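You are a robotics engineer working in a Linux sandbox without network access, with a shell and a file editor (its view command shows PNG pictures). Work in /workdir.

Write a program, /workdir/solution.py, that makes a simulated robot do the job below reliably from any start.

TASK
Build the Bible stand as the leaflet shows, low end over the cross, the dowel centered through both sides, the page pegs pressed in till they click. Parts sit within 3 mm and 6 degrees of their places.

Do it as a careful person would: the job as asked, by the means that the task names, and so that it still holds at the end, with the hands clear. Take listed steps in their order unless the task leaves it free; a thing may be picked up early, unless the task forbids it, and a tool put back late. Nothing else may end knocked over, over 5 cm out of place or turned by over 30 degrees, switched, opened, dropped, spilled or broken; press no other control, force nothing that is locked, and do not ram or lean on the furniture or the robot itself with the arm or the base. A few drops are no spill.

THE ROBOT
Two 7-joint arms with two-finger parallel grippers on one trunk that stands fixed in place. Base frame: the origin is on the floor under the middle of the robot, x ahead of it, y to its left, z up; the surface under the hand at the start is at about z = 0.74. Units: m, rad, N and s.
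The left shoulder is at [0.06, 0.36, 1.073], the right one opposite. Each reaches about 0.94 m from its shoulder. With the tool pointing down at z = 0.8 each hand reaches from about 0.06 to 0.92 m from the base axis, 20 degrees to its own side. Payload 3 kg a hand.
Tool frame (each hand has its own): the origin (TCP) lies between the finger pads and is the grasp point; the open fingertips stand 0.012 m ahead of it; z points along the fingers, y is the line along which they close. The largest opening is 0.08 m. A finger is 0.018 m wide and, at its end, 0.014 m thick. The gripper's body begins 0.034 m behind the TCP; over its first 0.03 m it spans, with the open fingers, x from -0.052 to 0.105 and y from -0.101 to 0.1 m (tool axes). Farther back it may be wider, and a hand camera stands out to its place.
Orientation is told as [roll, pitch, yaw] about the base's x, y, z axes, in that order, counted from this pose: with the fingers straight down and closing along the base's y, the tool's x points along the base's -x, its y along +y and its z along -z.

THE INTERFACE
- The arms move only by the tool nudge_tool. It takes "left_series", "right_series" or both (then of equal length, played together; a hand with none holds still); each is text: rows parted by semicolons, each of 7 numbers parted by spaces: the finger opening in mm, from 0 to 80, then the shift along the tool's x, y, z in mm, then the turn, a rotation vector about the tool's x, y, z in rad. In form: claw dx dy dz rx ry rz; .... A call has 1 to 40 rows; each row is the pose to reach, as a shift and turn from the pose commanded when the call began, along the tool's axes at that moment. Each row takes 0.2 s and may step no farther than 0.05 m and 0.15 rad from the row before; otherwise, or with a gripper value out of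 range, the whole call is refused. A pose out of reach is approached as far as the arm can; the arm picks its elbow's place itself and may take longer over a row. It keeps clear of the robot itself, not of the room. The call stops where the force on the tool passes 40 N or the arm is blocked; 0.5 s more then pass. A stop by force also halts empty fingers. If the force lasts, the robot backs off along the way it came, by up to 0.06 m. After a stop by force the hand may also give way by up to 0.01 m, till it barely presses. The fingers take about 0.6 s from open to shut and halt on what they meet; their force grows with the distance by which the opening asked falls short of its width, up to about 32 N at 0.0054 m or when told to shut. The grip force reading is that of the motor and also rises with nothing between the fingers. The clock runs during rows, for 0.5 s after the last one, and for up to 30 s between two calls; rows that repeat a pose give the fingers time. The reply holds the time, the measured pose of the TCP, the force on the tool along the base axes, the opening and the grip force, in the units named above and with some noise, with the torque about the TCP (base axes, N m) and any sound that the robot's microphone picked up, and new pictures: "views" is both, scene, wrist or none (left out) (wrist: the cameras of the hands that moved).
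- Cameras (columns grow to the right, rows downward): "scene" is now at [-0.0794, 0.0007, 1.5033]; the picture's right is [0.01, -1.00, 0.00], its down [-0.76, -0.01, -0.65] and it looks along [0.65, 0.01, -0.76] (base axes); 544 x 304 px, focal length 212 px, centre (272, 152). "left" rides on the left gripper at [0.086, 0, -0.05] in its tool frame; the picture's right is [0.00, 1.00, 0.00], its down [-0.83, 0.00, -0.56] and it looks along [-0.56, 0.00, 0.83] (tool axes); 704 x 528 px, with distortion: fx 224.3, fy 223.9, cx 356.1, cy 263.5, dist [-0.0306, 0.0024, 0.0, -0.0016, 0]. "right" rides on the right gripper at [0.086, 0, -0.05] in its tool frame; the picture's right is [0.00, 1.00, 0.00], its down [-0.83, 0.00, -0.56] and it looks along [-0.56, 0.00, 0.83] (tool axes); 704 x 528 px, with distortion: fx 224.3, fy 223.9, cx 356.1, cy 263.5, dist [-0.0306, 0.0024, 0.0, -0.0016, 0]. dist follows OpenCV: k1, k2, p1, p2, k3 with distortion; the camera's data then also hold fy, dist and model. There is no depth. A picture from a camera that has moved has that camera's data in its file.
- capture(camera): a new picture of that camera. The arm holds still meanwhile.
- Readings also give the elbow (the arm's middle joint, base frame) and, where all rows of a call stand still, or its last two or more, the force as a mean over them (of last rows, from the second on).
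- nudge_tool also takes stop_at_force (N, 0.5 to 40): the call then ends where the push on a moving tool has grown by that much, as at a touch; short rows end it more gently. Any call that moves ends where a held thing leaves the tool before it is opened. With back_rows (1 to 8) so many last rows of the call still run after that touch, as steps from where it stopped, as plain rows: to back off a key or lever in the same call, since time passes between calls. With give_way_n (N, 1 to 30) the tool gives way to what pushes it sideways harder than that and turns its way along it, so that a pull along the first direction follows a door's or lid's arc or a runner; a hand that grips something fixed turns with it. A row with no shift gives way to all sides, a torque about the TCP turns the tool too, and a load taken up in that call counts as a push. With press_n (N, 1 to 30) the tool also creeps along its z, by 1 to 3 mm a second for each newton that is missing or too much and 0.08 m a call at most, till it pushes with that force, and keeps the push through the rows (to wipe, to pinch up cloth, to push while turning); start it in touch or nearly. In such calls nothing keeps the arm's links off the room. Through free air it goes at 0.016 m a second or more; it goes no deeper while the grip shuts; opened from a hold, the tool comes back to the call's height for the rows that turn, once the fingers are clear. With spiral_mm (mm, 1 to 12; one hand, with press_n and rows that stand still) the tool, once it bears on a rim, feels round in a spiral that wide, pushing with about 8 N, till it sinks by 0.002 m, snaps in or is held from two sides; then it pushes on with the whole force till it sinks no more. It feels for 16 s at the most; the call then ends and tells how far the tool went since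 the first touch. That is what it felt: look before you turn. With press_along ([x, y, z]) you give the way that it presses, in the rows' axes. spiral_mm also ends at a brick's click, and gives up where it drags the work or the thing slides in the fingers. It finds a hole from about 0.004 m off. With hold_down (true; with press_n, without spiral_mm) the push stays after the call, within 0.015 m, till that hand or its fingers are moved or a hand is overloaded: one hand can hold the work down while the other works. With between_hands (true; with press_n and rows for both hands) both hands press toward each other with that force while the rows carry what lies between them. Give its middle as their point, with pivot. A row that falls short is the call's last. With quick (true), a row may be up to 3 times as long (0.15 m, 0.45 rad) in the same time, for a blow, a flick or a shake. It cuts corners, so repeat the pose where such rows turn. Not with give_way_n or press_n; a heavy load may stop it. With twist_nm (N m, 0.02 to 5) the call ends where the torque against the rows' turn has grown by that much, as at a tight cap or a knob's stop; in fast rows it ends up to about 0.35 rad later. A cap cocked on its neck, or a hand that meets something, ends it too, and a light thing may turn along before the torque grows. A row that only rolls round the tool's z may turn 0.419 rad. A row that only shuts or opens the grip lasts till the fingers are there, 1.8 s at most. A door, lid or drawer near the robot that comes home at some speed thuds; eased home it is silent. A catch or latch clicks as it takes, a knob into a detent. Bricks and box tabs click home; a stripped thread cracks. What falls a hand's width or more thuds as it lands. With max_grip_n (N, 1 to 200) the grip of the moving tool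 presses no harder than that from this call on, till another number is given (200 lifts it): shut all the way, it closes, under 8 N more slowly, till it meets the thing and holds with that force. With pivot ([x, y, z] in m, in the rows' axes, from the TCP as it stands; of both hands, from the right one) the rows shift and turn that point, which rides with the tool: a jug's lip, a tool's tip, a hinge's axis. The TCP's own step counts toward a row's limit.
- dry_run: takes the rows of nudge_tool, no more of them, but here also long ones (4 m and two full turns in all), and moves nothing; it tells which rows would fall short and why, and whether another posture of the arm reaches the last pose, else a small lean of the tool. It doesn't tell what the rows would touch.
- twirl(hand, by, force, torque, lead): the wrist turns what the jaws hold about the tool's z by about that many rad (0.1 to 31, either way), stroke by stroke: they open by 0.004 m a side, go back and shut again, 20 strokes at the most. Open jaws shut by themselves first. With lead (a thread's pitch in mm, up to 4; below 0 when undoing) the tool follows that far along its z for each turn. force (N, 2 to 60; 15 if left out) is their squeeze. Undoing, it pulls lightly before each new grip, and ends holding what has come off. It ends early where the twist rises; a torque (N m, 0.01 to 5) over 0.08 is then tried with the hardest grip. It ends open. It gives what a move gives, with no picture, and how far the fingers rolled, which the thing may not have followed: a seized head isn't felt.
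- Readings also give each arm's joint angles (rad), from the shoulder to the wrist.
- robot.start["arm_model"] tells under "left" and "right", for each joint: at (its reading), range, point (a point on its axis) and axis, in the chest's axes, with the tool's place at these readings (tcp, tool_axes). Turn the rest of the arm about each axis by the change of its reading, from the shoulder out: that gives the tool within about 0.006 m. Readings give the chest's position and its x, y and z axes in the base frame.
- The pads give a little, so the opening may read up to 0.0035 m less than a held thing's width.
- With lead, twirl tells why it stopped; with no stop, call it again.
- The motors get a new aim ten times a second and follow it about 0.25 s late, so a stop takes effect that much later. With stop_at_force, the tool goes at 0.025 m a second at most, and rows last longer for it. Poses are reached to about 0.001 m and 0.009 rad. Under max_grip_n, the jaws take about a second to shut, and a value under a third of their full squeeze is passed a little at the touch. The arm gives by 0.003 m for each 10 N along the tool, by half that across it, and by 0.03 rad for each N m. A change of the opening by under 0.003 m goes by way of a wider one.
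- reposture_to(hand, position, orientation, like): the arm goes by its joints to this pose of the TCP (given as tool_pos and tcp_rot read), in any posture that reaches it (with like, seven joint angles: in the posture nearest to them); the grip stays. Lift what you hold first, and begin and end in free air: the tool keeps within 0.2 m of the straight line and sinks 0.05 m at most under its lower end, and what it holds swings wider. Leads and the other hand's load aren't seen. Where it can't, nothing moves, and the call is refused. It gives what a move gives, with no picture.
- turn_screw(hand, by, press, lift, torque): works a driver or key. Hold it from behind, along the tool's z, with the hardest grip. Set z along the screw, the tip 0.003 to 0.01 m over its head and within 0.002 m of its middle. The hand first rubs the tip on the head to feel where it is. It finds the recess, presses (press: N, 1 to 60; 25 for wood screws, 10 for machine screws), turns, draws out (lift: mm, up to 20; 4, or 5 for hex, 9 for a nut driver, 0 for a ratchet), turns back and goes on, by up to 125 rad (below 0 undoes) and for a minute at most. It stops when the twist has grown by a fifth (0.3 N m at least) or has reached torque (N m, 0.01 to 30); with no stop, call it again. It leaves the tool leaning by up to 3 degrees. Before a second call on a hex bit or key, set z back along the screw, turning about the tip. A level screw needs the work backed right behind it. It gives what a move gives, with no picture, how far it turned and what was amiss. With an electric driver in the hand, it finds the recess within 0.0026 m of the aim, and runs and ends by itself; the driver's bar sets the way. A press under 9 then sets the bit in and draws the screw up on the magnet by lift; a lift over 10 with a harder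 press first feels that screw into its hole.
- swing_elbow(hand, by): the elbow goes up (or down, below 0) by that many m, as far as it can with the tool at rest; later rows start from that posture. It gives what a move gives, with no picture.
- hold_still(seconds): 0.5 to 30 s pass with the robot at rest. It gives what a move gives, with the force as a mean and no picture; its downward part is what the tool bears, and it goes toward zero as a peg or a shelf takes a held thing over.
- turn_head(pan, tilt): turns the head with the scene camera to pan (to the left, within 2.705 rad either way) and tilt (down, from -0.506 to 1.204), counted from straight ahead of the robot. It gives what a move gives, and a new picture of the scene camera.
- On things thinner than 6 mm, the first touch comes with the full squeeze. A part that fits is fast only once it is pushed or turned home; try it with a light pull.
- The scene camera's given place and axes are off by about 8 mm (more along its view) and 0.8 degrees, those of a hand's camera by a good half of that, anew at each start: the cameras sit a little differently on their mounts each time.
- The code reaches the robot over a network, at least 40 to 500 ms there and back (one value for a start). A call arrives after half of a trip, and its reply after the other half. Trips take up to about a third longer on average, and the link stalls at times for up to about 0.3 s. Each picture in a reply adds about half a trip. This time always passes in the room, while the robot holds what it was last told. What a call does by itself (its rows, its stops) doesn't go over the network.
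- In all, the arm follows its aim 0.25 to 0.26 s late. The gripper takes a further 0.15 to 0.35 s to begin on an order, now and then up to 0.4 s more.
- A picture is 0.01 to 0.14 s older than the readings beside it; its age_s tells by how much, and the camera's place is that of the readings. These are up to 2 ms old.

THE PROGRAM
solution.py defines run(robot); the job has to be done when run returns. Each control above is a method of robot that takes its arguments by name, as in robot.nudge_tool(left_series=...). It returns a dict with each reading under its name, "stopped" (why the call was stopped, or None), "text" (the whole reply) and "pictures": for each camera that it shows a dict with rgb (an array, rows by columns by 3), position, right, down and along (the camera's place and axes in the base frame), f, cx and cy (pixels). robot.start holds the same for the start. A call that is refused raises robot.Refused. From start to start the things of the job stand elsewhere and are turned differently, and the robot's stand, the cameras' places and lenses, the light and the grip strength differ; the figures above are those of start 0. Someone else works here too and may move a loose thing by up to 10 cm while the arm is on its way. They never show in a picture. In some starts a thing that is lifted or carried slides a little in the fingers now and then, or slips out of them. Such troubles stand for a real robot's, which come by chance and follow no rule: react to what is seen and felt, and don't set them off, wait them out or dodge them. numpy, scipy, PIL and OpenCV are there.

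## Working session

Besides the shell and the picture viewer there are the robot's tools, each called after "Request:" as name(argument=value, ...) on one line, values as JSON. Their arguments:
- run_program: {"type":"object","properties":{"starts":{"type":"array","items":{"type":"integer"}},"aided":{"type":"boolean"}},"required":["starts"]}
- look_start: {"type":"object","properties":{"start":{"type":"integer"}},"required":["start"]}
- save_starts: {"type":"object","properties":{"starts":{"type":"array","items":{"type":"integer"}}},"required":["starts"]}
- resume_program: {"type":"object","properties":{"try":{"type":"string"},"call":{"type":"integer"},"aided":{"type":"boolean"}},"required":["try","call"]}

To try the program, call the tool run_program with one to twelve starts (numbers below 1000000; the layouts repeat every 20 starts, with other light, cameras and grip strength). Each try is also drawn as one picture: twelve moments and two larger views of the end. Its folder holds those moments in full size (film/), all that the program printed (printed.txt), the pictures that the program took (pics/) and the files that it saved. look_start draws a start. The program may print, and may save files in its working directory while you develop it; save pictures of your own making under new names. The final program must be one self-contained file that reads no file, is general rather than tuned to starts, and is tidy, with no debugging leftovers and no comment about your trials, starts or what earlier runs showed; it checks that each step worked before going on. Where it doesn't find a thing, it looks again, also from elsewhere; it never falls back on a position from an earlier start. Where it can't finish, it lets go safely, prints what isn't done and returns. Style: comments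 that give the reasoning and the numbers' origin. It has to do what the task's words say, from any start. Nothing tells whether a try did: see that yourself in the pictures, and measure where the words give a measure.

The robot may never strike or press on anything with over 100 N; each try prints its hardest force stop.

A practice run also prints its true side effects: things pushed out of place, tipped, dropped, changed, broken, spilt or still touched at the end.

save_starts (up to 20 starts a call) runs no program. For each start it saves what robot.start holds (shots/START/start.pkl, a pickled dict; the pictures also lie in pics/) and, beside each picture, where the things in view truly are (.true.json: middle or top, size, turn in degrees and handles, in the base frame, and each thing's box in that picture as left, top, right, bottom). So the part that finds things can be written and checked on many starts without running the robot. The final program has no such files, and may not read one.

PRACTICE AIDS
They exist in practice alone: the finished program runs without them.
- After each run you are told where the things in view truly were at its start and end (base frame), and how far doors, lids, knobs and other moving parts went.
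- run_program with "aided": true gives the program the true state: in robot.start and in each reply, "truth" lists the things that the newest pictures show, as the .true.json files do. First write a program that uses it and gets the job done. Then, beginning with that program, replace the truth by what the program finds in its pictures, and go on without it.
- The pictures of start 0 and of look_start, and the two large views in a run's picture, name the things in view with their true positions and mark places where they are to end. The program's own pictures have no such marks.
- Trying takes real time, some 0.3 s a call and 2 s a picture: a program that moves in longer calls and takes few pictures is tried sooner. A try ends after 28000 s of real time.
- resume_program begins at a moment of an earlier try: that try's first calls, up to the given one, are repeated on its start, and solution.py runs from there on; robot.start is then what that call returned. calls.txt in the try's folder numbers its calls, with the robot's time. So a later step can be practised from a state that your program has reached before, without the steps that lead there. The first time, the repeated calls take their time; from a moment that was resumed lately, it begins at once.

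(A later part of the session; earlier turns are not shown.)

```bash
cd /workdir && ls . src dev && cat dev/build.sh && cat src/a_geom.py src/b_parts.py
```

```text
.:
__pycache__
dev
pics
runs
shots
solution.py
src
start0

dev:
P0.pkl
a.png
b.png
build.sh
c.png
c0.npy
c0.pkl
dv.py
e1.py
e2.py
e3.py
e4.py
hook.py
lib0.py
m_left.png
m_right.png
par.sh
show.py
sv.py
t1.py
t10.py
t11.py
t12.py
t13.py
t14.py
t15.py
t16.py
t17.py
t18.py
t19.py
t2.py
t20.py
t21.py
t22.py
t3.py
t4.py
t5.py
t6.py
t7.py
t8.py
t9.py
tab.py
vis0.py
x1.py
x2.py
x3.py

src:
a_geom.py
b_parts.py
c_vision.py
d_volume.py
e_arms.py
f_world.py
g_plan.py
h_task.py
#!/bin/bash
cd /workdir; cat src/[a-z]_*.py "$@" > solution.py; python3 -m py_compile solution.py && wc -l solution.py
import heapq
from functools import cache, cached_property
from itertools import product

import cv2
import numpy as np
from numpy.linalg import inv
from scipy.optimize import least_squares
from scipy.spatial.transform import Rotation

MM = 1e-3
DEG = np.pi / 180
TABLE = 0.74
X, Y, Z = np.eye(3)


class Trouble(Exception):
    """A step did not work out."""


# --------------------------------------------------------------------------
# Poses are 4 x 4 matrices.
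# --------------------------------------------------------------------------

def pose(position=(0, 0, 0), axes=None):
    T = np.eye(4)
    T[:3, 3] = position
    if axes is not None:
        T[:3, :3] = axes
    return T


def shift(x=0.0, y=0.0, z=0.0):
    return pose((x, y, z))


def turn(axis, angle):
    return pose(axes=cv2.Rodrigues(np.asarray(axis, float) * angle)[0])


def twist(six):
    """The pose given by a shift and a rotation vector."""
    return pose(six[:3], cv2.Rodrigues(np.asarray(six[3:], float))[0])


def untwist(T):
    return np.r_[T[:3, 3], Rotation.from_matrix(T[:3, :3]).as_rotvec()]


def apply(T, points):
    return np.asarray(points, float) @ T[:3, :3].T + T[:3, 3]


def unit(v):
    return v / (np.linalg.norm(v, axis=-1, keepdims=True) + 1e-12)


def heading(v):
    return np.arctan2(v[1], v[0])


def wrap(angle):
    return (angle + np.pi) % (2 * np.pi) - np.pi


def apart(A, B):
    """Distance and angle between two poses."""
    d = untwist(inv(A) @ B)
    return np.linalg.norm(d[:3]), np.linalg.norm(d[3:])


def frame_of(position, z, x):
    """The pose with this z axis whose x axis comes nearest to `x`."""
    z = unit(z)
    y = unit(np.cross(z, x))
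    return pose(position, np.c_[np.cross(y, z), y, z])


# --------------------------------------------------------------------------
# Shapes: edges to look for, and convex blocks that hide things and may be hit.
# A block is six planes (outward normal, offset).
# --------------------------------------------------------------------------

def block(x0, x1, y0, y1, z0, z1, rise=0.0):
    """A box in mm; its top is z1 at x0 and climbs by `rise` per unit of x."""
    k = np.hypot(1, rise)
    planes = np.array([[-1, 0, 0, x0], [1, 0, 0, -x1], [0, -1, 0, y0], [0, 1, 0, -y1], [0, 0, -1, z0],
                       [-rise / k, 0, 1 / k, (rise * x0 - z1) / k]], float)
    return planes * [1, 1, 1, MM]


def placed(blocks, T):
    return np.asarray(blocks) @ inv(T)


def distances(points, blocks):
    """Lower bound of the distance of each point from the blocks; below zero inside one."""
    return (blocks[..., :3] @ points.T + blocks[..., 3:]).max(1).min(0, initial=1.0)


def clearance(points, blocks):
    return distances(points, blocks).min(initial=1.0)


def free_share(eye, points, blocks, slack=0.4 * MM):
    """How much of the way from the eye to each point is clear of the blocks (grazing by `slack` is free)."""
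    start = (blocks[..., :3] @ eye + blocks[..., 3] + slack)[..., None]
    rate = blocks[..., :3] @ (points - eye).T
    cut = -start / np.where(np.abs(rate) < 1e-12, 1e-12, rate)
    enter = np.where(rate < 0, cut, 0).max(1)
    leave = np.where(rate >= 0, cut, 1).min(1)
    return np.where(enter < leave, enter, 1).min(0, initial=1)


def hidden(eye, points, blocks, slack=0.4 * MM):
    return free_share(eye, points, blocks, slack) < 1


class Shape:
    """Edge samples of a part in its own frame. Sizes are given in mm."""

    def __init__(self, name, blocks, rounding=0.0):
        self.name, self.blocks, self.rounding = name, np.array(blocks), rounding * MM
        self.samples = np.zeros((0, 4, 3))      # point, tangent, the normals of its two faces
        self.labels = []
        self.rings = np.zeros((0, 3))           # turned parts: height, radius, slope of the outline
        self.symmetries = [np.eye(4)]           # the turns that leave it as it is

    def line(self, a, b, n1, n2, label, step=3.0):
        a, b = np.array(a, float), np.array(b, float)
        length = np.linalg.norm(b - a)
        if length < 4:
            return
        # 1.5 mm from the corners, where edges run together in the picture.
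        share = np.linspace(1.5, length - 1.5, max(3, round(length / step))) / length
        rows = [[(a + (b - a) * s) * MM, (b - a) / length, n1, n2] for s in share]
        self.samples = np.concatenate([self.samples, rows])
        self.labels += [label] * len(rows)

    def loop(self, corners, normal, label, step=3.0):
        """A mark or an opening on one face."""
        for i, a in enumerate(corners):
            self.line(a, corners[(i + 1) % len(corners)], normal, normal, f"{label}{i}", step)

    def circle(self, centre, radius, normal, label, rim=False, count=20):
        """The mouth of a hole, or with `rim` the end of a cylinder."""
        u = unit(np.cross(normal, [0.3, 0.5, 0.8]))
        v = np.cross(normal, u)
        for a in np.arange(count) * 2 * np.pi / count:
            out = u * np.cos(a) + v * np.sin(a)
            row = [(centre + radius * out) * MM, np.cross(normal, out), normal, out if rim else normal]
            self.samples = np.concatenate([self.samples, [row]])
            self.labels.append(label)

    def board(self, outline, thickness, step=3.0):
        """A board cut to an anticlockwise (x, z) outline, with y across it."""
        P = np.array([[x, 0, z] for x, z in outline], float)
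        normals = [np.cross(Y, unit(b - a)) for a, b in zip(P, np.roll(P, -1, 0))]
        h = Y * thickness / 2
        for i, (a, b) in enumerate(zip(P, np.roll(P, -1, 0))):
            self.line(a + h, b + h, normals[i], Y, f"e{i}", step)
            self.line(b - h, a - h, normals[i], -Y, f"e{i}", step)
            self.line(a - h, a + h, normals[i], normals[i - 1], f"c{i}", 1.5)

    @cached_property
    def points(self):
        """Points on the edges and round the rings."""
        around = np.arange(8) * np.pi / 4
        rings = [(r * np.cos(a), r * np.sin(a), z) for z, r, _ in self.rings for a in around]
        return np.r_[self.samples[:, 0], np.reshape(rings, (-1, 3))]

    @cached_property
    def middle(self):
        return (self.points.min(0) + self.points.max(0)) / 2

    @cached_property
    def probes(self):
        """Points spread evenly inside the shape, 3 to 8 mm outside it, and along its edges."""
        low, high = self.points.min(0) - 8 * MM, self.points.max(0) + 8 * MM
        points = low + (high - low) * (np.arange(4000)[:, None] * [0.8191725, 0.6710436, 0.5497005] % 1)
        gap = distances(points, self.blocks)
        return points[gap < -0.3 * MM][:90], points[gap > 3 * MM][:60], self.points[::1 + len(self.points) // 90]

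    @cached_property
    def levers(self):
        """About how far its ends lie from each of its axes."""
        variance = self.probes[0].var(0)
        return 1.7 * np.sqrt(variance.sum() - variance)

    @property
    def turned(self):
        return len(self.rings) > 0

    def edges(self, eye):
        """Points and tangents of the edges that face an eye (in the part's frame), and their labels."""
        point, tangent, n1, n2 = self.samples.transpose(1, 0, 2)
        look = unit(eye - point)
        facing = np.array([(look * n1).sum(1), (look * n2).sum(1)])
        # A rounded edge shows in its middle if both faces are seen, else where the line of sight touches it.
        middle, square = unit(n1 + n2), (n1 * n2).sum(1, keepdims=True)
        touch = unit(np.cross(tangent, look))
        touch *= np.sign((touch * middle).sum(1, keepdims=True))
        out = np.where(facing.min(0)[:, None] > 0.05, middle, touch)
        convex = (np.cross(n1, n2) * tangent).sum(1, keepdims=True) > 0.1
        point = point + convex * self.rounding * (out - (n1 + n2) / (1 + square))
        keep = facing.max(0) > 0.12
        point, tangent, labels = point[keep], tangent[keep], np.array(self.labels)[keep]
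        if not self.turned:
            keep = ~hidden(eye, point, self.blocks)
            return point[keep], tangent[keep], labels[keep]
        # The outline of a turned part is where the line of sight touches each ring.
        z, r, slope = self.rings.T
        cos = (r + slope * (eye[2] - z)) / max(np.hypot(eye[0], eye[1]), 1e-6)
        seen = np.abs(cos) < 0.95
        for side in (-1, 1):
            a = heading(eye) + side * np.arccos(cos[seen])
            out = np.c_[np.cos(a), np.sin(a), 0 * a]
            point = np.r_[point, out * r[seen, None] + Z * z[seen, None]]
            tangent = np.r_[tangent, unit(out * slope[seen, None] + Z)]
            labels = np.r_[labels, ["outline"] * seen.sum()]
        keep = ~hidden(eye, point, self.blocks, slack=1.5 * MM)
        return point[keep], tangent[keep], labels[keep]


class Part:
    """A shape in a pose; `seat` is set once it is mounted."""

    def __init__(self, shape, place):
        self.shape, self.pose, self.seat = shape, place, None

    def blocks(self):
        return placed(self.shape.blocks, self.pose)

    def points(self):
        return apply(self.pose, self.shape.points)

    def middle(self):
        return apply(self.pose, self.shape.middle)

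    def gap(self, other):
        """How near the two come to each other; below zero if they overlap."""
        T = inv(self.pose) @ other.pose
        return min(clearance(apply(T, other.shape.points), self.shape.blocks),
                   clearance(apply(inv(T), self.shape.points), other.shape.blocks))

    def twins(self):
        """The poses that mean the same. Of a turned part, the first has its x axis pointing down."""
        T = frame_of(self.pose[:3, 3], self.pose[:3, 2], 0.02 * X - Z) if self.shape.turned else self.pose
        return [T @ S for S in self.shape.symmetries]

    def twin(self, near):
        """The one of them that is turned most like another pose."""
        T = max(self.twins(), key=lambda T: (T * near)[:3, :3].sum())
        return frame_of(T[:3, 3], T[:3, 2], near[:3, 0]) if self.shape.turned else T


# --------------------------------------------------------------------------
# The kit, in mm, measured in close pictures.
# --------------------------------------------------------------------------

SLOT_Y = 65.0           # the sides stand this far from the middle of the plinth
TAB = 13.5              # the tab under a side
NOTCHES = (-58.0, -18.0, 20.0, 58.0)    # along a side: the ledge's, then the three rails'
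NOTCH_DEPTH = 18.0      # under the sloped edge
LAP = 14.0              # depth of the notches in a rail and in the ledge
HOLE = np.array([36.0, 0.0, 33.5])      # the dowel's hole in a side
PEG_Y = 40.0            # the holes in the ledge
PIN = 10.0


def slope_top(x):
    """Height of a side's sloped edge over its shoulders."""
    return 80.6 + 0.6 * x


def make_plinth():
    """Origin in the middle of the top, x away from the cross."""
    s = Shape("plinth", [block(-80, 80, -100, 100, -22, 0)], 2.0)
    s.board([(-80, -22), (80, -22), (80, 0), (-80, 0)], 200, step=4)
    for y in (-SLOT_Y, SLOT_Y):
        s.loop([(x, y + dy, -0.3) for x, dy in ((-45.6, -5), (45.6, -5), (45.6, 5), (-45.6, 5))], Z, f"slot{y:+.0f}_")
    half = [(-70.8, 2.6), (-47.5, 2.6), (-47.5, 11.7), (-42.3, 11.7), (-42.3, 2.6), (-33.5, 2.6)]
    s.loop([(x, y, 0.3) for x, y in half] + [(x, -y, 0.3) for x, y in half[::-1]], Z, "cross", step=1.5)
    return s


def make_side():
    """Origin between the shoulders, x toward the high end."""
    outline = [(-75, 0), (-45, 0), (-45, -TAB), (45, -TAB), (45, 0), (75, 0), (75, slope_top(75))]
    blocks, right = [block(-45, 45, -4.5, 4.5, -TAB, 1)], 75
    for x in NOTCHES[::-1]:
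        half = 6.35 if x == NOTCHES[0] else 4.85
        a, b, floor = x + half, x - half, slope_top(x) - NOTCH_DEPTH
        outline += [(a, slope_top(a)), (a, floor), (b, floor), (b, slope_top(b))]
        blocks += [block(a, right, -4.5, 4.5, 0, slope_top(a), 0.6), block(b - 1, a + 1, -4.5, 4.5, 0, floor)]
        right = b
    s = Shape("side", blocks + [block(-75, right, -4.5, 4.5, 0, slope_top(-75), 0.6)], 0.8)
    s.board(outline + [(-75, slope_top(-75))], 9)
    for side in (-1, 1):
        s.circle(HOLE + side * 4.5 * Y, 5.6, side * Y, "hole")
    return s


def make_bar(name, height, thickness):
    """A rail or the ledge. Origin in the middle of the top, x along it."""
    h, low, lap = thickness / 2, -height, LAP - height
    s = Shape(name, [block(-100, 100, -h, h, lap, 0)] +
              [block(a, b, -h, h, low, lap + 1) for a, b in ((-100, -70.2), (-59.8, 59.8), (70.2, 100))], 0.8)
    s.board([(-100, low), (-70.2, low), (-70.2, lap), (-59.8, lap), (-59.8, low), (59.8, low), (59.8, lap),
             (70.2, lap), (70.2, low), (100, low), (100, 0), (-100, 0)], thickness, step=4)
    s.height, s.thickness = height, thickness
    s.symmetries.append(turn(Z, np.pi))
    return s


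def make_ledge():
    s = make_bar("ledge", 54, 12)
    for x in (-PEG_Y, PEG_Y):
        s.circle(X * x, 3.3, Z, f"hole{x:+.0f}")
    return s


def make_dowel():
    """Origin in the middle, z along it."""
    s = Shape("dowel", [block(-5, 5, -5, 5, -90, 90)])
    s.rings = np.array([(z * MM, 5 * MM, 0) for z in np.linspace(-85, 85, 58)])
    for end in (-1, 1):
        s.circle(Z * 90 * end, 3.5, Z * end, f"end{end}", rim=True, count=16)
    s.symmetries = [turn(Z, a * DEG) @ turn(X, flip) for a in range(0, 360, 8) for flip in (0, np.pi)]
    return s


def make_peg():
    """Origin at the shoulder over the pin, z toward the knob."""
    s = Shape("peg", [block(-5.7, 5.7, -5.7, 5.7, 0, 25), block(-2.2, 2.2, -2.2, 2.2, -PIN, 1)])
    s.rings = np.array([(z * MM, 5.75 * MM, 0) for z in np.linspace(1.5, 15, 10)] +
                       [(z * MM, 2.25 * MM, 0) for z in np.linspace(-8, -1.5, 6)] +
                       [(z * MM, 5.75 * MM, 0) for z in (21.5, 22.5)])
    s.circle(Z * 0.0, 5.75, -Z, "shoulder", rim=True, count=16)
    s.circle(Z * -PIN, 1.6, -Z, "tip", rim=True, count=10)
    s.circle(Z * 24.3, 5.0, Z, "top", rim=True, count=16)
    s.symmetries = [turn(Z, a * DEG) for a in range(0, 360, 15)]
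    return s


PLINTH, SIDE, RAIL, LEDGE = make_plinth(), make_side(), make_bar("rail", 30, 9), make_ledge()
DOWEL, PEG = make_dowel(), make_peg()


# --------------------------------------------------------------------------
# The hand, in its tool frame: the given sizes, filled in from pictures of it.
# --------------------------------------------------------------------------

DOWN = pose(axes=np.diag([-1.0, 1.0, -1.0]))    # the tool at roll = pitch = yaw = 0
LENS = pose((0.086, 0, -0.05), [[0, -0.8268, -0.5625], [1, 0, 0], [0, -0.5625, 0.8268]])
LENS_ELEVATION = np.arctan2(0.8268, 0.5625)     # how far below the horizon the camera then looks
CAMERA_BOXES = [3, 4]
GROOVE = 4 * MM         # a shallow groove crosses the pads this far ahead of the TCP
FINGERTIP = 11.5 * MM   # ahead of the TCP
FINGER = 9 * MM         # half its width


@cache
def hand_shape(opening):
    """Boxes in mm: body, flange, rear box, camera, its stalk, wrist, then each finger in four steps."""
    boxes = [(-22, 22, -103, 103, -108, -34), (-31, 31, -35, 35, -110, -60), (-53, -25, -18, 18, -82, -42),
             (74, 112, -16, 16, -84, -47), (30, 85, -6, 6, -98, -72), (-46, 46, -92, 92, -150, -108),
             (-48, 48, -48, 48, -260, -150)]
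    h = opening / 2
    for x, inner, outer, z0, z1 in ((9, 0, 14.5, -7, 11.5), (10, 5, 20, -14, -7), (10.5, 9, 24, -19, -14),
                                    (11, 12, 26.5, -34, -19)):
        boxes += [(-x, x, h + inner, h + outer, z0, z1), (-x, x, -h - outer, -h - inner, z0, z1)]
    s = Shape("hand", [block(*box) for box in boxes])
    corners = np.array([[*product(box[:2], box[2:4], box[4:])] for box in boxes])
    s.points = MM * np.concatenate([np.linspace(box[i], box[i + k], 2 + int(np.abs(box[i + k] - box[i]).max() / 20))
                                    for box in corners for i in range(8) for k in (1, 2, 4) if not i & k])
    return s


def hand(tool, opening):
    return Part(hand_shape(round(opening)), tool)
```

```bash
cd /workdir && cat src/c_vision.py src/d_volume.py
```

```text
# --------------------------------------------------------------------------
# Seeing: the known shapes are fitted to the edges in the pictures.
# --------------------------------------------------------------------------

class View:
    """A picture, the pose of its camera, and what of the hands is in its way."""

    def __init__(self, picture, nominal, mount, blockers):
        self.nominal, self.eye, self.blockers = nominal, nominal @ mount, blockers
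        self.focal = np.array([picture["f"], picture.get("fy", picture["f"])])
        self.centre = np.array([picture["cx"], picture["cy"]]) - 0.5     # given from the corner of a pixel
        self.dist = np.array(picture.get("dist", np.zeros(5)), float)
        self.rgb = np.ascontiguousarray(picture["rgb"], np.uint8)
        self.image = cv2.GaussianBlur(self.rgb.astype(np.float32), (0, 0), 0.6)

    def pixels(self, points):
        """Pixels of points in the camera's frame, by OpenCV's lens model."""
        depth = np.maximum(points[..., 2], 1e-3)
        x, y = np.clip(points[..., 0] / depth, -2.2, 2.2), np.clip(points[..., 1] / depth, -2.2, 2.2)
        k1, k2, p1, p2, k3 = self.dist
        r2 = x * x + y * y
        g = 1 + r2 * (k1 + r2 * (k2 + r2 * k3))
        return np.stack([x * g + 2 * p1 * x * y + p2 * (r2 + 2 * x * x),
                         y * g + p1 * (r2 + 2 * y * y) + 2 * p2 * x * y], -1) * self.focal + self.centre

    def project(self, points):
        return self.pixels(apply(inv(self.eye), points))

    def rays(self, uv):
        """Directions in the camera's frame."""
        flat = (np.asarray(uv, float).reshape(-1, 1, 2) - self.centre) / self.focal
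        flat = cv2.undistortPointsIter(flat, np.eye(3), self.dist, None, None, (cv2.TERM_CRITERIA_COUNT, 10, 0))[:, 0]
        return unit(np.c_[flat, np.ones(len(flat))])

    def depths(self, blocks, step):
        """How far each pixel sees before one of the blocks, 2 m at most; worked out in squares of `step` pixels."""
        rows, columns = self.rgb.shape[:2]
        uv = np.stack(np.meshgrid(np.arange(step / 2, columns, step), np.arange(step / 2, rows, step)), -1)
        rays = self.rays(uv)
        shares = free_share(self.eye[:3, 3], apply(self.eye, 2 * rays / rays[:, 2:]), blocks)
        return cv2.resize(2 * shares.reshape(uv.shape[:2]).astype(np.float32), (columns, rows), interpolation=cv2.INTER_NEAREST)

    def free(self):
        """The pixels that no hand covers, with 8 pixels to spare."""
        return cv2.erode(self.depths(self.blockers, 8), np.ones((17, 17))) == 2

    def inside(self, uv, margin=5):
        rows, columns = self.image.shape[:2]
        return ((uv > margin) & (uv < [columns - margin, rows - margin])).all(-1)

    def edge_strength(self, uv, normal, reach):
        """Colour change per pixel along each normal, in half pixels from -reach to reach, and the brightness."""
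        steps = np.arange(-2 * reach - 1, 2 * reach + 2) * 0.5
        along = normal[:, ::-1] * [1, -1]
        colour = 0
        for t in (-1.2, 0, 1.2):
            at = ((uv + t * along)[:, None] + steps[:, None] * normal[:, None]).astype(np.float32)
            colour += cv2.remap(self.image, at, None, cv2.INTER_CUBIC, borderMode=cv2.BORDER_REPLICATE) / 3
        return np.linalg.norm(colour[:, 2:] - colour[:, :-2], axis=2), colour[:, 1:-1].mean(2)


class Sight:
    """One shape in one view. `place(x)` is its pose, and `eye(x)` the camera's, for the unknowns x."""

    def __init__(self, view, shape, place, blockers=(), eye=None):
        self.view, self.shape, self.place = view, shape, place
        self.eye = eye or (lambda x: view.eye)
        self.blockers = np.concatenate([view.blockers, np.reshape(blockers, (-1, 6, 4))])

    def measure(self, x, reach):
        """For the visible edge samples: how they move with x, and the edges found within `reach` pixels."""
        T, eye = self.place(x), self.eye(x)
        point, tangent, label = self.shape.edges(apply(inv(T), eye[:3, 3]))
        to_camera = inv(eye) @ T
        uv = self.view.pixels(apply(to_camera, point))
        along = self.view.pixels(apply(to_camera, point + MM * tangent)) - uv
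        keep = self.view.inside(uv) & (np.linalg.norm(along, axis=1) > 0.2)
        keep[keep] = ~hidden(eye[:3, 3], apply(T, point[keep]), self.blockers, slack=-0.7 * MM)
        self.uv, self.label, point = uv[keep], label[keep], point[keep]
        self.point = point
        self.normal = unit(along[keep])[:, ::-1] * [1, -1]
        if not keep.any():
            return np.zeros((0, len(x))), np.zeros((0, 4 * reach + 1)), np.zeros((0, 4 * reach + 1))
        moved = [self.view.pixels(apply(inv(self.eye(x + d)) @ self.place(x + d), point)) for d in 1e-5 * np.eye(len(x))]
        rates = ((np.array(moved) - self.uv) * self.normal).sum(2).T / 1e-5
        return (rates, *self.view.edge_strength(self.uv, self.normal, reach))


def find_peaks(strength, brightness):
    """Place (pixels from the middle) and quality (0 to 1) of each peak of the edge strength."""
    left, mid, right = strength[:, :-2], strength[:, 1:-1], strength[:, 2:]
    fine = 0.5 * (left - right) / np.minimum(left - 2 * mid + right, -1e-6)
    place = (np.arange(mid.shape[1]) - mid.shape[1] // 2 + np.clip(fine, -0.5, 0.5)) * 0.5
    # Grain and wood figure give about 1.5 levels a pixel, more where it is bright.
    floor = 2.5 + 0.03 * brightness[:, 1:-1]
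    return place, np.where((mid > left) & (mid >= right), mid ** 2 / (mid ** 2 + floor ** 2), 0)


class Fit:
    """Finds the unknowns x that lay the sights' edges on the pictures' edges.

    `spread` is the standard deviation of x known beforehand. A random search over
    that range picks the right edges, then least squares gives a fraction of a pixel.
    `support` is the share of the visible edge length that was found.
    """

    def __init__(self, sights, spread, search=True):
        self.sights, self.spread = sights, np.array(spread, float)
        self.x = np.zeros(len(self.spread))
        self.support, self.count, self.error = 0.0, 0, self.spread
        if not self.measure(2):
            return
        if search:
            self.search()
        for width in (1.5, 0.8, 0.6):
            if self.measure(4):
                self.refine(width)

    def measure(self, reach):
        self.rates, strength, brightness = map(np.concatenate, zip(*(s.measure(self.x, reach) for s in self.sights)))
        self.count = len(self.rates)
        if self.count >= 8:
            self.place, self.quality = find_peaks(strength, brightness)
        return self.count >= 8

    def search(self):
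        reach = int(np.clip(2.5 * np.percentile(np.linalg.norm(self.rates * self.spread, axis=1), 97) + 2, 4, 40))
        self.measure(reach)
        random = np.random.default_rng(0)
        loose = inv(self.rates.T @ self.rates / self.count + np.diag(0.05 / self.spread ** 2))
        # Some 350 samples will do, if the few that tell a thing no other tells (a rail's ends) are among them.
        worth = 3 + ((self.rates @ loose) * self.rates).sum(1)
        some = random.random(self.count) < 350 * worth / worth.sum()
        rates, quality = self.rates[some], np.pad(self.quality[some], ((0, 0), (6, 6)))
        row, middle = np.arange(len(rates)), quality.shape[1] // 2
        # Later rounds try near the best guesses, in steps shaped by what moves the edges.
        step = np.linalg.cholesky(inv(rates.T @ rates / len(rates) + np.diag(4 / self.spread ** 2)))
        guesses = random.normal(size=(4000, len(self.x))) * self.spread
        for width in (max(reach / 8, 1.5), max(reach / 14, 1.1), 1.0, 0.7):
            blur = np.exp(-0.5 * (np.arange(-15, 16) * 0.5 / width) ** 2)
            table = np.minimum(cv2.filter2D(quality, -1, blur[None], borderType=cv2.BORDER_CONSTANT), 1)
            index = np.clip(np.rint(2 * guesses @ rates.T).astype(int) + middle, 0, 2 * middle)
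            score = table[row, index].mean(1) - 0.004 * ((guesses / self.spread) ** 2).sum(1)
            best = guesses[np.argsort(-score)[:60]]
            near = np.repeat(best, 40, 0)
            guesses = np.r_[best, near + 0.8 * width * random.normal(size=near.shape) @ step.T]
        self.x = self.x + best[0]

    def refine(self, width):
        row, step = np.arange(self.count), np.zeros(len(self.x))
        for _ in range(6):
            miss = self.place - (self.rates @ step)[:, None]
            weight = self.quality * np.exp(-0.5 * (miss / width) ** 2)
            pick = weight.argmax(1)
            self.miss, self.weight = miss[row, pick], weight[row, pick]
            # Neighbouring samples err together, so each counts as if good to 1 pixel only.
            normal = (self.rates.T * self.weight) @ self.rates + np.diag(1 / self.spread ** 2)
            pull = self.rates.T @ (self.weight * self.miss) - (self.x + step) / self.spread ** 2
            step = step + np.linalg.solve(normal, pull)
        self.x = self.x + step
        self.covariance = np.linalg.inv(normal)
        self.error = np.sqrt(np.diag(self.covariance))
        self.support = self.weight.mean()


def calibrate(views):
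    """How a hand's camera sits on its mount, from points matched between its pictures.

    The two rays to one point must meet. The views are turned far against each other,
    which tells all six numbers of the mount to about 0.2 mm and 0.5 mrad.
    """
    sift = cv2.SIFT_create(contrastThreshold=0.015, enable_precise_upscale=True)
    features = []
    for view in views:
        points, marks = sift.detectAndCompute(cv2.cvtColor(view.rgb, cv2.COLOR_RGB2GRAY), view.free().astype(np.uint8))
        features.append((view.rays(cv2.KeyPoint_convert(points)), marks) if len(points) > 1 else None)
    pairs = [(i, j, features[i][0][a.queryIdx], features[j][0][a.trainIdx])
             for i in range(len(views)) for j in range(i) if features[i] and features[j]
             for a, b in cv2.BFMatcher().knnMatch(features[i][1], features[j][1], k=2) if a.distance < 0.75 * b.distance]
    if len(pairs) < 50:
        raise Trouble("the pictures have too little in common to check the camera")
    first, second, ray1, ray2 = map(np.array, zip(*pairs))
    nominal = np.array([view.nominal for view in views])

    def misses(x, keep):
        eyes = nominal @ twist(x)
        a, b = eyes[first[keep]], eyes[second[keep]]
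        u, v = np.einsum("nij,nj->ni", a[:, :3, :3], ray1[keep]), np.einsum("nij,nj->ni", b[:, :3, :3], ray2[keep])
        across_u, across_v = np.cross(a[:, :3, 3] - b[:, :3, 3], u), np.cross(a[:, :3, 3] - b[:, :3, 3], v)
        return views[0].focal[0] * (u * across_v).sum(1) / np.sqrt((across_u ** 2 + across_v ** 2).sum(1))

    x = np.zeros(6)
    for pixels in (10, 3, 1.2):
        keep = np.abs(misses(x, slice(None))) < pixels
        x = least_squares(misses, x, loss="cauchy", f_scale=pixels / 3, x_scale=0.01, args=(keep,)).x
    return twist(x)


# --------------------------------------------------------------------------
# Finding: the pictures vote on what each cell of space over the table is made of.
# --------------------------------------------------------------------------

# Mean and deviation of log(red / green), log(blue / green) and log(green), less the table's.
# Measured against the table like this, they hold in any light and for any camera.
COLOURS = {"table": ((0.01, 0.0, -0.15), (0.06, 0.07, 0.75)),
           "pale": ((0.40, -0.28, 0.2), (0.08, 0.12, 0.45)),
           "red": ((0.86, -0.43, -0.85), (0.16, 0.25, 0.8)),
           "dark": ((0.54, -0.22, -0.72), (0.11, 0.20, 0.45)),
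           "brass": ((0.36, -1.0, -0.3), (0.14, 0.40, 0.7))}
MATERIALS = {PLINTH: "dark", SIDE: "red", LEDGE: "dark", RAIL: "pale", DOWEL: "pale", PEG: "brass"}


class Volume:
    CELL = 3 * MM
    CORNER = np.array([0.21, -0.60, TABLE + CELL / 2])
    SIZE = (200, 360, 88)

    def __init__(self, views, known):
        nx, ny, nz = self.SIZE
        self.ground = self.CORNER + self.CELL * np.stack(np.meshgrid(range(nx), range(ny), 0, indexing="ij"), -1)[:, :, 0]
        votes, full = np.zeros((nz, nx, ny, 8), np.uint8), 255 // len(views)
        for view in views:
            camera = np.array([[view.focal[0], 0, view.centre[0]], [0, view.focal[1], view.centre[1]], [0, 0, 1]])
            plain = cv2.initUndistortRectifyMap(camera, view.dist, None, camera, view.rgb.shape[1::-1], cv2.CV_32FC1)
            maps, depths = (cv2.remap(image, *plain, cv2.INTER_NEAREST) for image in (self.classify(view, full), view.depths(known, 4)))
            to_image = camera @ inv(view.eye)[:3]
            for k in range(nz):
                # Columns of a layer run along y, rows along x.
                H = np.c_[to_image[:, [1, 0]] * self.CELL, to_image @ np.r_[self.CORNER + k * self.CELL * Z, 1]]
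                layer, limit = (cv2.warpPerspective(image, H, (ny, nx), flags=cv2.WARP_INVERSE_MAP) for image in (maps, depths))
                # A picture has no say about what lies behind the parts already known.
                depth = H[2, 0] * np.arange(ny) + H[2, 1] * np.arange(nx)[:, None] + H[2, 2]
                cv2.add(votes[k], layer, votes[k], ((depth > 0.03) & (depth < limit)).astype(np.uint8))
        votes = np.ascontiguousarray(votes.transpose(3, 1, 2, 0))
        seen = np.maximum(votes[6], np.float32(3.3 * full))     # fewer than four pictures prove little
        green = votes[0] / seen
        # The floor has the colours of wood, so only what is over the table counts.
        top = cv2.morphologyEx((green[..., 0] > 0.4).astype(np.uint8), cv2.MORPH_OPEN, np.ones((5, 5)))
        table = cv2.rectangle(0 * top, cv2.boundingRect(top), 1, cv2.FILLED)
        self.edges = (votes[7] / seen).astype(np.float16)
        # A cell through which a camera sees the table is empty, so that vote counts double.
        shares = [np.clip(votes[i] / seen - 2 * green, -0.3, 1).astype(np.float16) for i in range(1, 6)]
        # Other things are columns of other colours that reach down to the table.
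        filled = np.cumsum(np.where(shares.pop() > 0.6, 1, -1), 2, dtype=np.int16)
        heights = (filled.argmax(2) + 1) * (filled.max(2) > 0) * cv2.erode(table, np.ones((21, 21)), borderValue=0)
        self.heights = cv2.morphologyEx(heights.astype(np.uint8), cv2.MORPH_OPEN, np.ones((3, 3)))
        # The leaflet shows the parts in their colours, so the search keeps out of tall things and what is behind them.
        tall = np.maximum.accumulate((self.heights * self.CELL > 0.06) & (self.ground[..., 0] > 0.5)).astype(np.uint8)
        tall = cv2.morphologyEx(tall, cv2.MORPH_CLOSE, np.ones((1, 61)))
        open_to = cv2.dilate(table, np.ones((9, 9))) > tall
        open_to[[0, -1]], open_to[:, [0, -1]] = False, False
        self.safe = cv2.erode(np.uint8(open_to), np.ones((41, 41)), borderValue=0) > 0
        self.votes = {name: share * open_to[..., None] for name, share in zip([*COLOURS][1:], shares)}

    def clutter(self):
        """Points on the skin of the other things."""
        level, inner = np.arange(self.SIZE[2]), cv2.erode(self.heights, np.ones((3, 3)))
        skin = (level < self.heights[..., None]) & (level >= inner[..., None].astype(int) - 1)
        skin[1::2], skin[:, 1::2] = False, False
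        return self.points(skin)

    def spots(self):
        """Points on the table, 3 cm apart and 6 cm from its edges and the leaflet."""
        return self.ground[::10, ::10][self.safe[::10, ::10]]

    def classify(self, view, full):
        """For each pixel, up to `full` points for each colour, for none of them, for counting at all, and for an edge."""
        free, log = view.free(), np.log(view.image + 1)
        colour = np.dstack([log[..., 0] - log[..., 1], log[..., 2] - log[..., 1], log[..., 1]])
        uv = view.project(self.ground[::2, ::2].reshape(-1, 3))
        column, row = uv[view.inside(uv)].astype(int).T
        ground = colour[row, column][free[row, column]]
        # Warm or cold light trades red for blue; the table's excess of green, about 0.27, stays.
        ground = ground[np.abs(ground[:, 0] + ground[:, 1] + 0.29) < 0.12]
        maps = np.zeros(free.shape + (8,), np.uint8)
        if len(ground) > 50:
            colour -= np.median(ground, 0).astype(np.float32)
            likeness = np.dstack([np.exp(-0.25 * (((colour - np.float32(mean)) / np.float32(deviation)) ** 2).sum(2) ** 1.5)
                                  for mean, deviation in COLOURS.values()])
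            change = np.sqrt(sum(cv2.Sobel(view.image, -1, *axis, scale=1 / 8) ** 2 for axis in ((0, 1), (1, 0))).sum(2))
            edges = change ** 2 / (change ** 2 + (5 + 0.06 * view.image.mean(2)) ** 2)
            maps[:] = np.rint(full * np.dstack([likeness, likeness.max(2) < 0.05, free, edges])) * free[..., None]
        return maps

    def cells(self, points):
        index = np.rint((points - self.CORNER) / self.CELL).astype(np.intp)
        return np.ravel_multi_index(tuple(np.moveaxis(index, -1, 0)), self.SIZE, mode="clip")

    def points(self, mask):
        return self.CORNER + self.CELL * np.argwhere(mask)

    def tally(self, shape, poses):
        """For each pose: the shape's material inside it and just outside, the edges, and its height over the table."""
        votes, means = self.votes[MATERIALS[shape]], []
        for points, cells, below in zip(shape.probes, (votes, votes, self.edges), (-1.5, 0, 0)):
            points = points @ poses[:, :3, :3].transpose(0, 2, 1) + poses[:, None, :3, 3]
            means.append(np.where(points[..., 2] < TABLE - 2 * MM, below, cells.ravel()[self.cells(points)]).mean(1, dtype=np.float32))
        return *means, points[..., 2].min(1) - TABLE

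    def score(self, shape, poses):
        inside, outside, edges, height = self.tally(shape, poses)
        return 1.3 * inside - 0.6 * np.maximum(outside, 0) + edges - 3 * np.clip(height - 25 * MM, 0, 0.1)

    def explain(self, part):
        """Takes the votes away in and around a part that has been found."""
        corners = part.points()
        low, high = np.clip((np.array([corners.min(0), corners.max(0)]) - self.CORNER) / self.CELL + [[-3], [4]], 0, self.SIZE).astype(int)
        points = self.points(np.ones(high - low)) + low * self.CELL
        near = self.cells(points[distances(points, part.blocks()) < 5 * MM])
        for votes in self.votes.values():
            votes.ravel()[near] = 0

    def search(self, shape, random, wrong, leaning):
        """The likeliest places of a shape, best first: random guesses, of which the best climb uphill.

        Unless `leaning`, it stands or lies square to the table, which leaves far less to try.
        """
        votes, inside, count = self.votes[MATERIALS[shape]], shape.probes[0], 30000
        seeds, middle = self.points(votes > max(0.3, 0.5 * votes.max())), inside.mean(0)
        if not len(seeds):
            return []
        angles = random.uniform(-np.pi, np.pi, (count, 3)) * [1, 0.2, 1]
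        if not leaning:
            angles[:, 1:] = random.integers(4, size=(count, 2)) * [shape is PEG, shape is not PLINTH] * np.pi / 2
        poses = np.tile(np.eye(4), (count, 1, 1))
        poses[:, :3, :3] = Rotation.from_euler("ZYX", angles).as_matrix() @ turn(Y, np.pi / 2 * shape.turned)[:3, :3]
        poses[:, :3, 3] = random.choice(seeds, count) - np.einsum("nij,nj->ni", poses[:, :3, :3], random.choice(inside, count))
        poses = poses[np.argsort(-np.concatenate([self.score(shape, some) for some in np.split(poses, 10)]))[:3000]]
        # No more than 4 from each 3 cm cube go on, lest one place take all the turns.
        cubes = (poses @ np.r_[middle, 1] // 0.03) @ [1, 100, 10000, 0]
        poses = poses[np.tril(cubes == cubes[:, None]).sum(1) <= 4][:120]
        count = len(poses)
        for step in np.repeat([12, 6, 3, 1.5], 4) * MM:
            moves = random.normal(size=(2, count, 25, 3)) * (random.random((2, count, 25, 3)) < 0.4) * step
            moves[:, :, 0] = 0
            shifts, turns = moves[0], moves[1] / shape.levers if leaning else moves[1] * Z / shape.levers.max()
            turns = Rotation.from_rotvec(turns.reshape(-1, 3)).as_matrix().reshape(count, 25, 3, 3)
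            children, axes = np.repeat(poses[:, None], 25, 1), poses[:, None, :3, :3]
            children[..., :3, :3] = axes @ turns if leaning else turns @ axes
            children[..., :3, 3] += (axes @ (middle + shifts)[..., None])[..., 0] - children[..., :3, :3] @ middle
            scores = self.score(shape, children.reshape(-1, 4, 4)).reshape(count, 25)
            poses = children[np.arange(count), scores.argmax(1)]
        found = []
        for T in poses[np.argsort(-scores.max(1))]:
            if all(np.linalg.norm(apply(T, middle) - apply(other, middle)) > 15 * MM for other in found + wrong):
                found.append(T)
        return found
```

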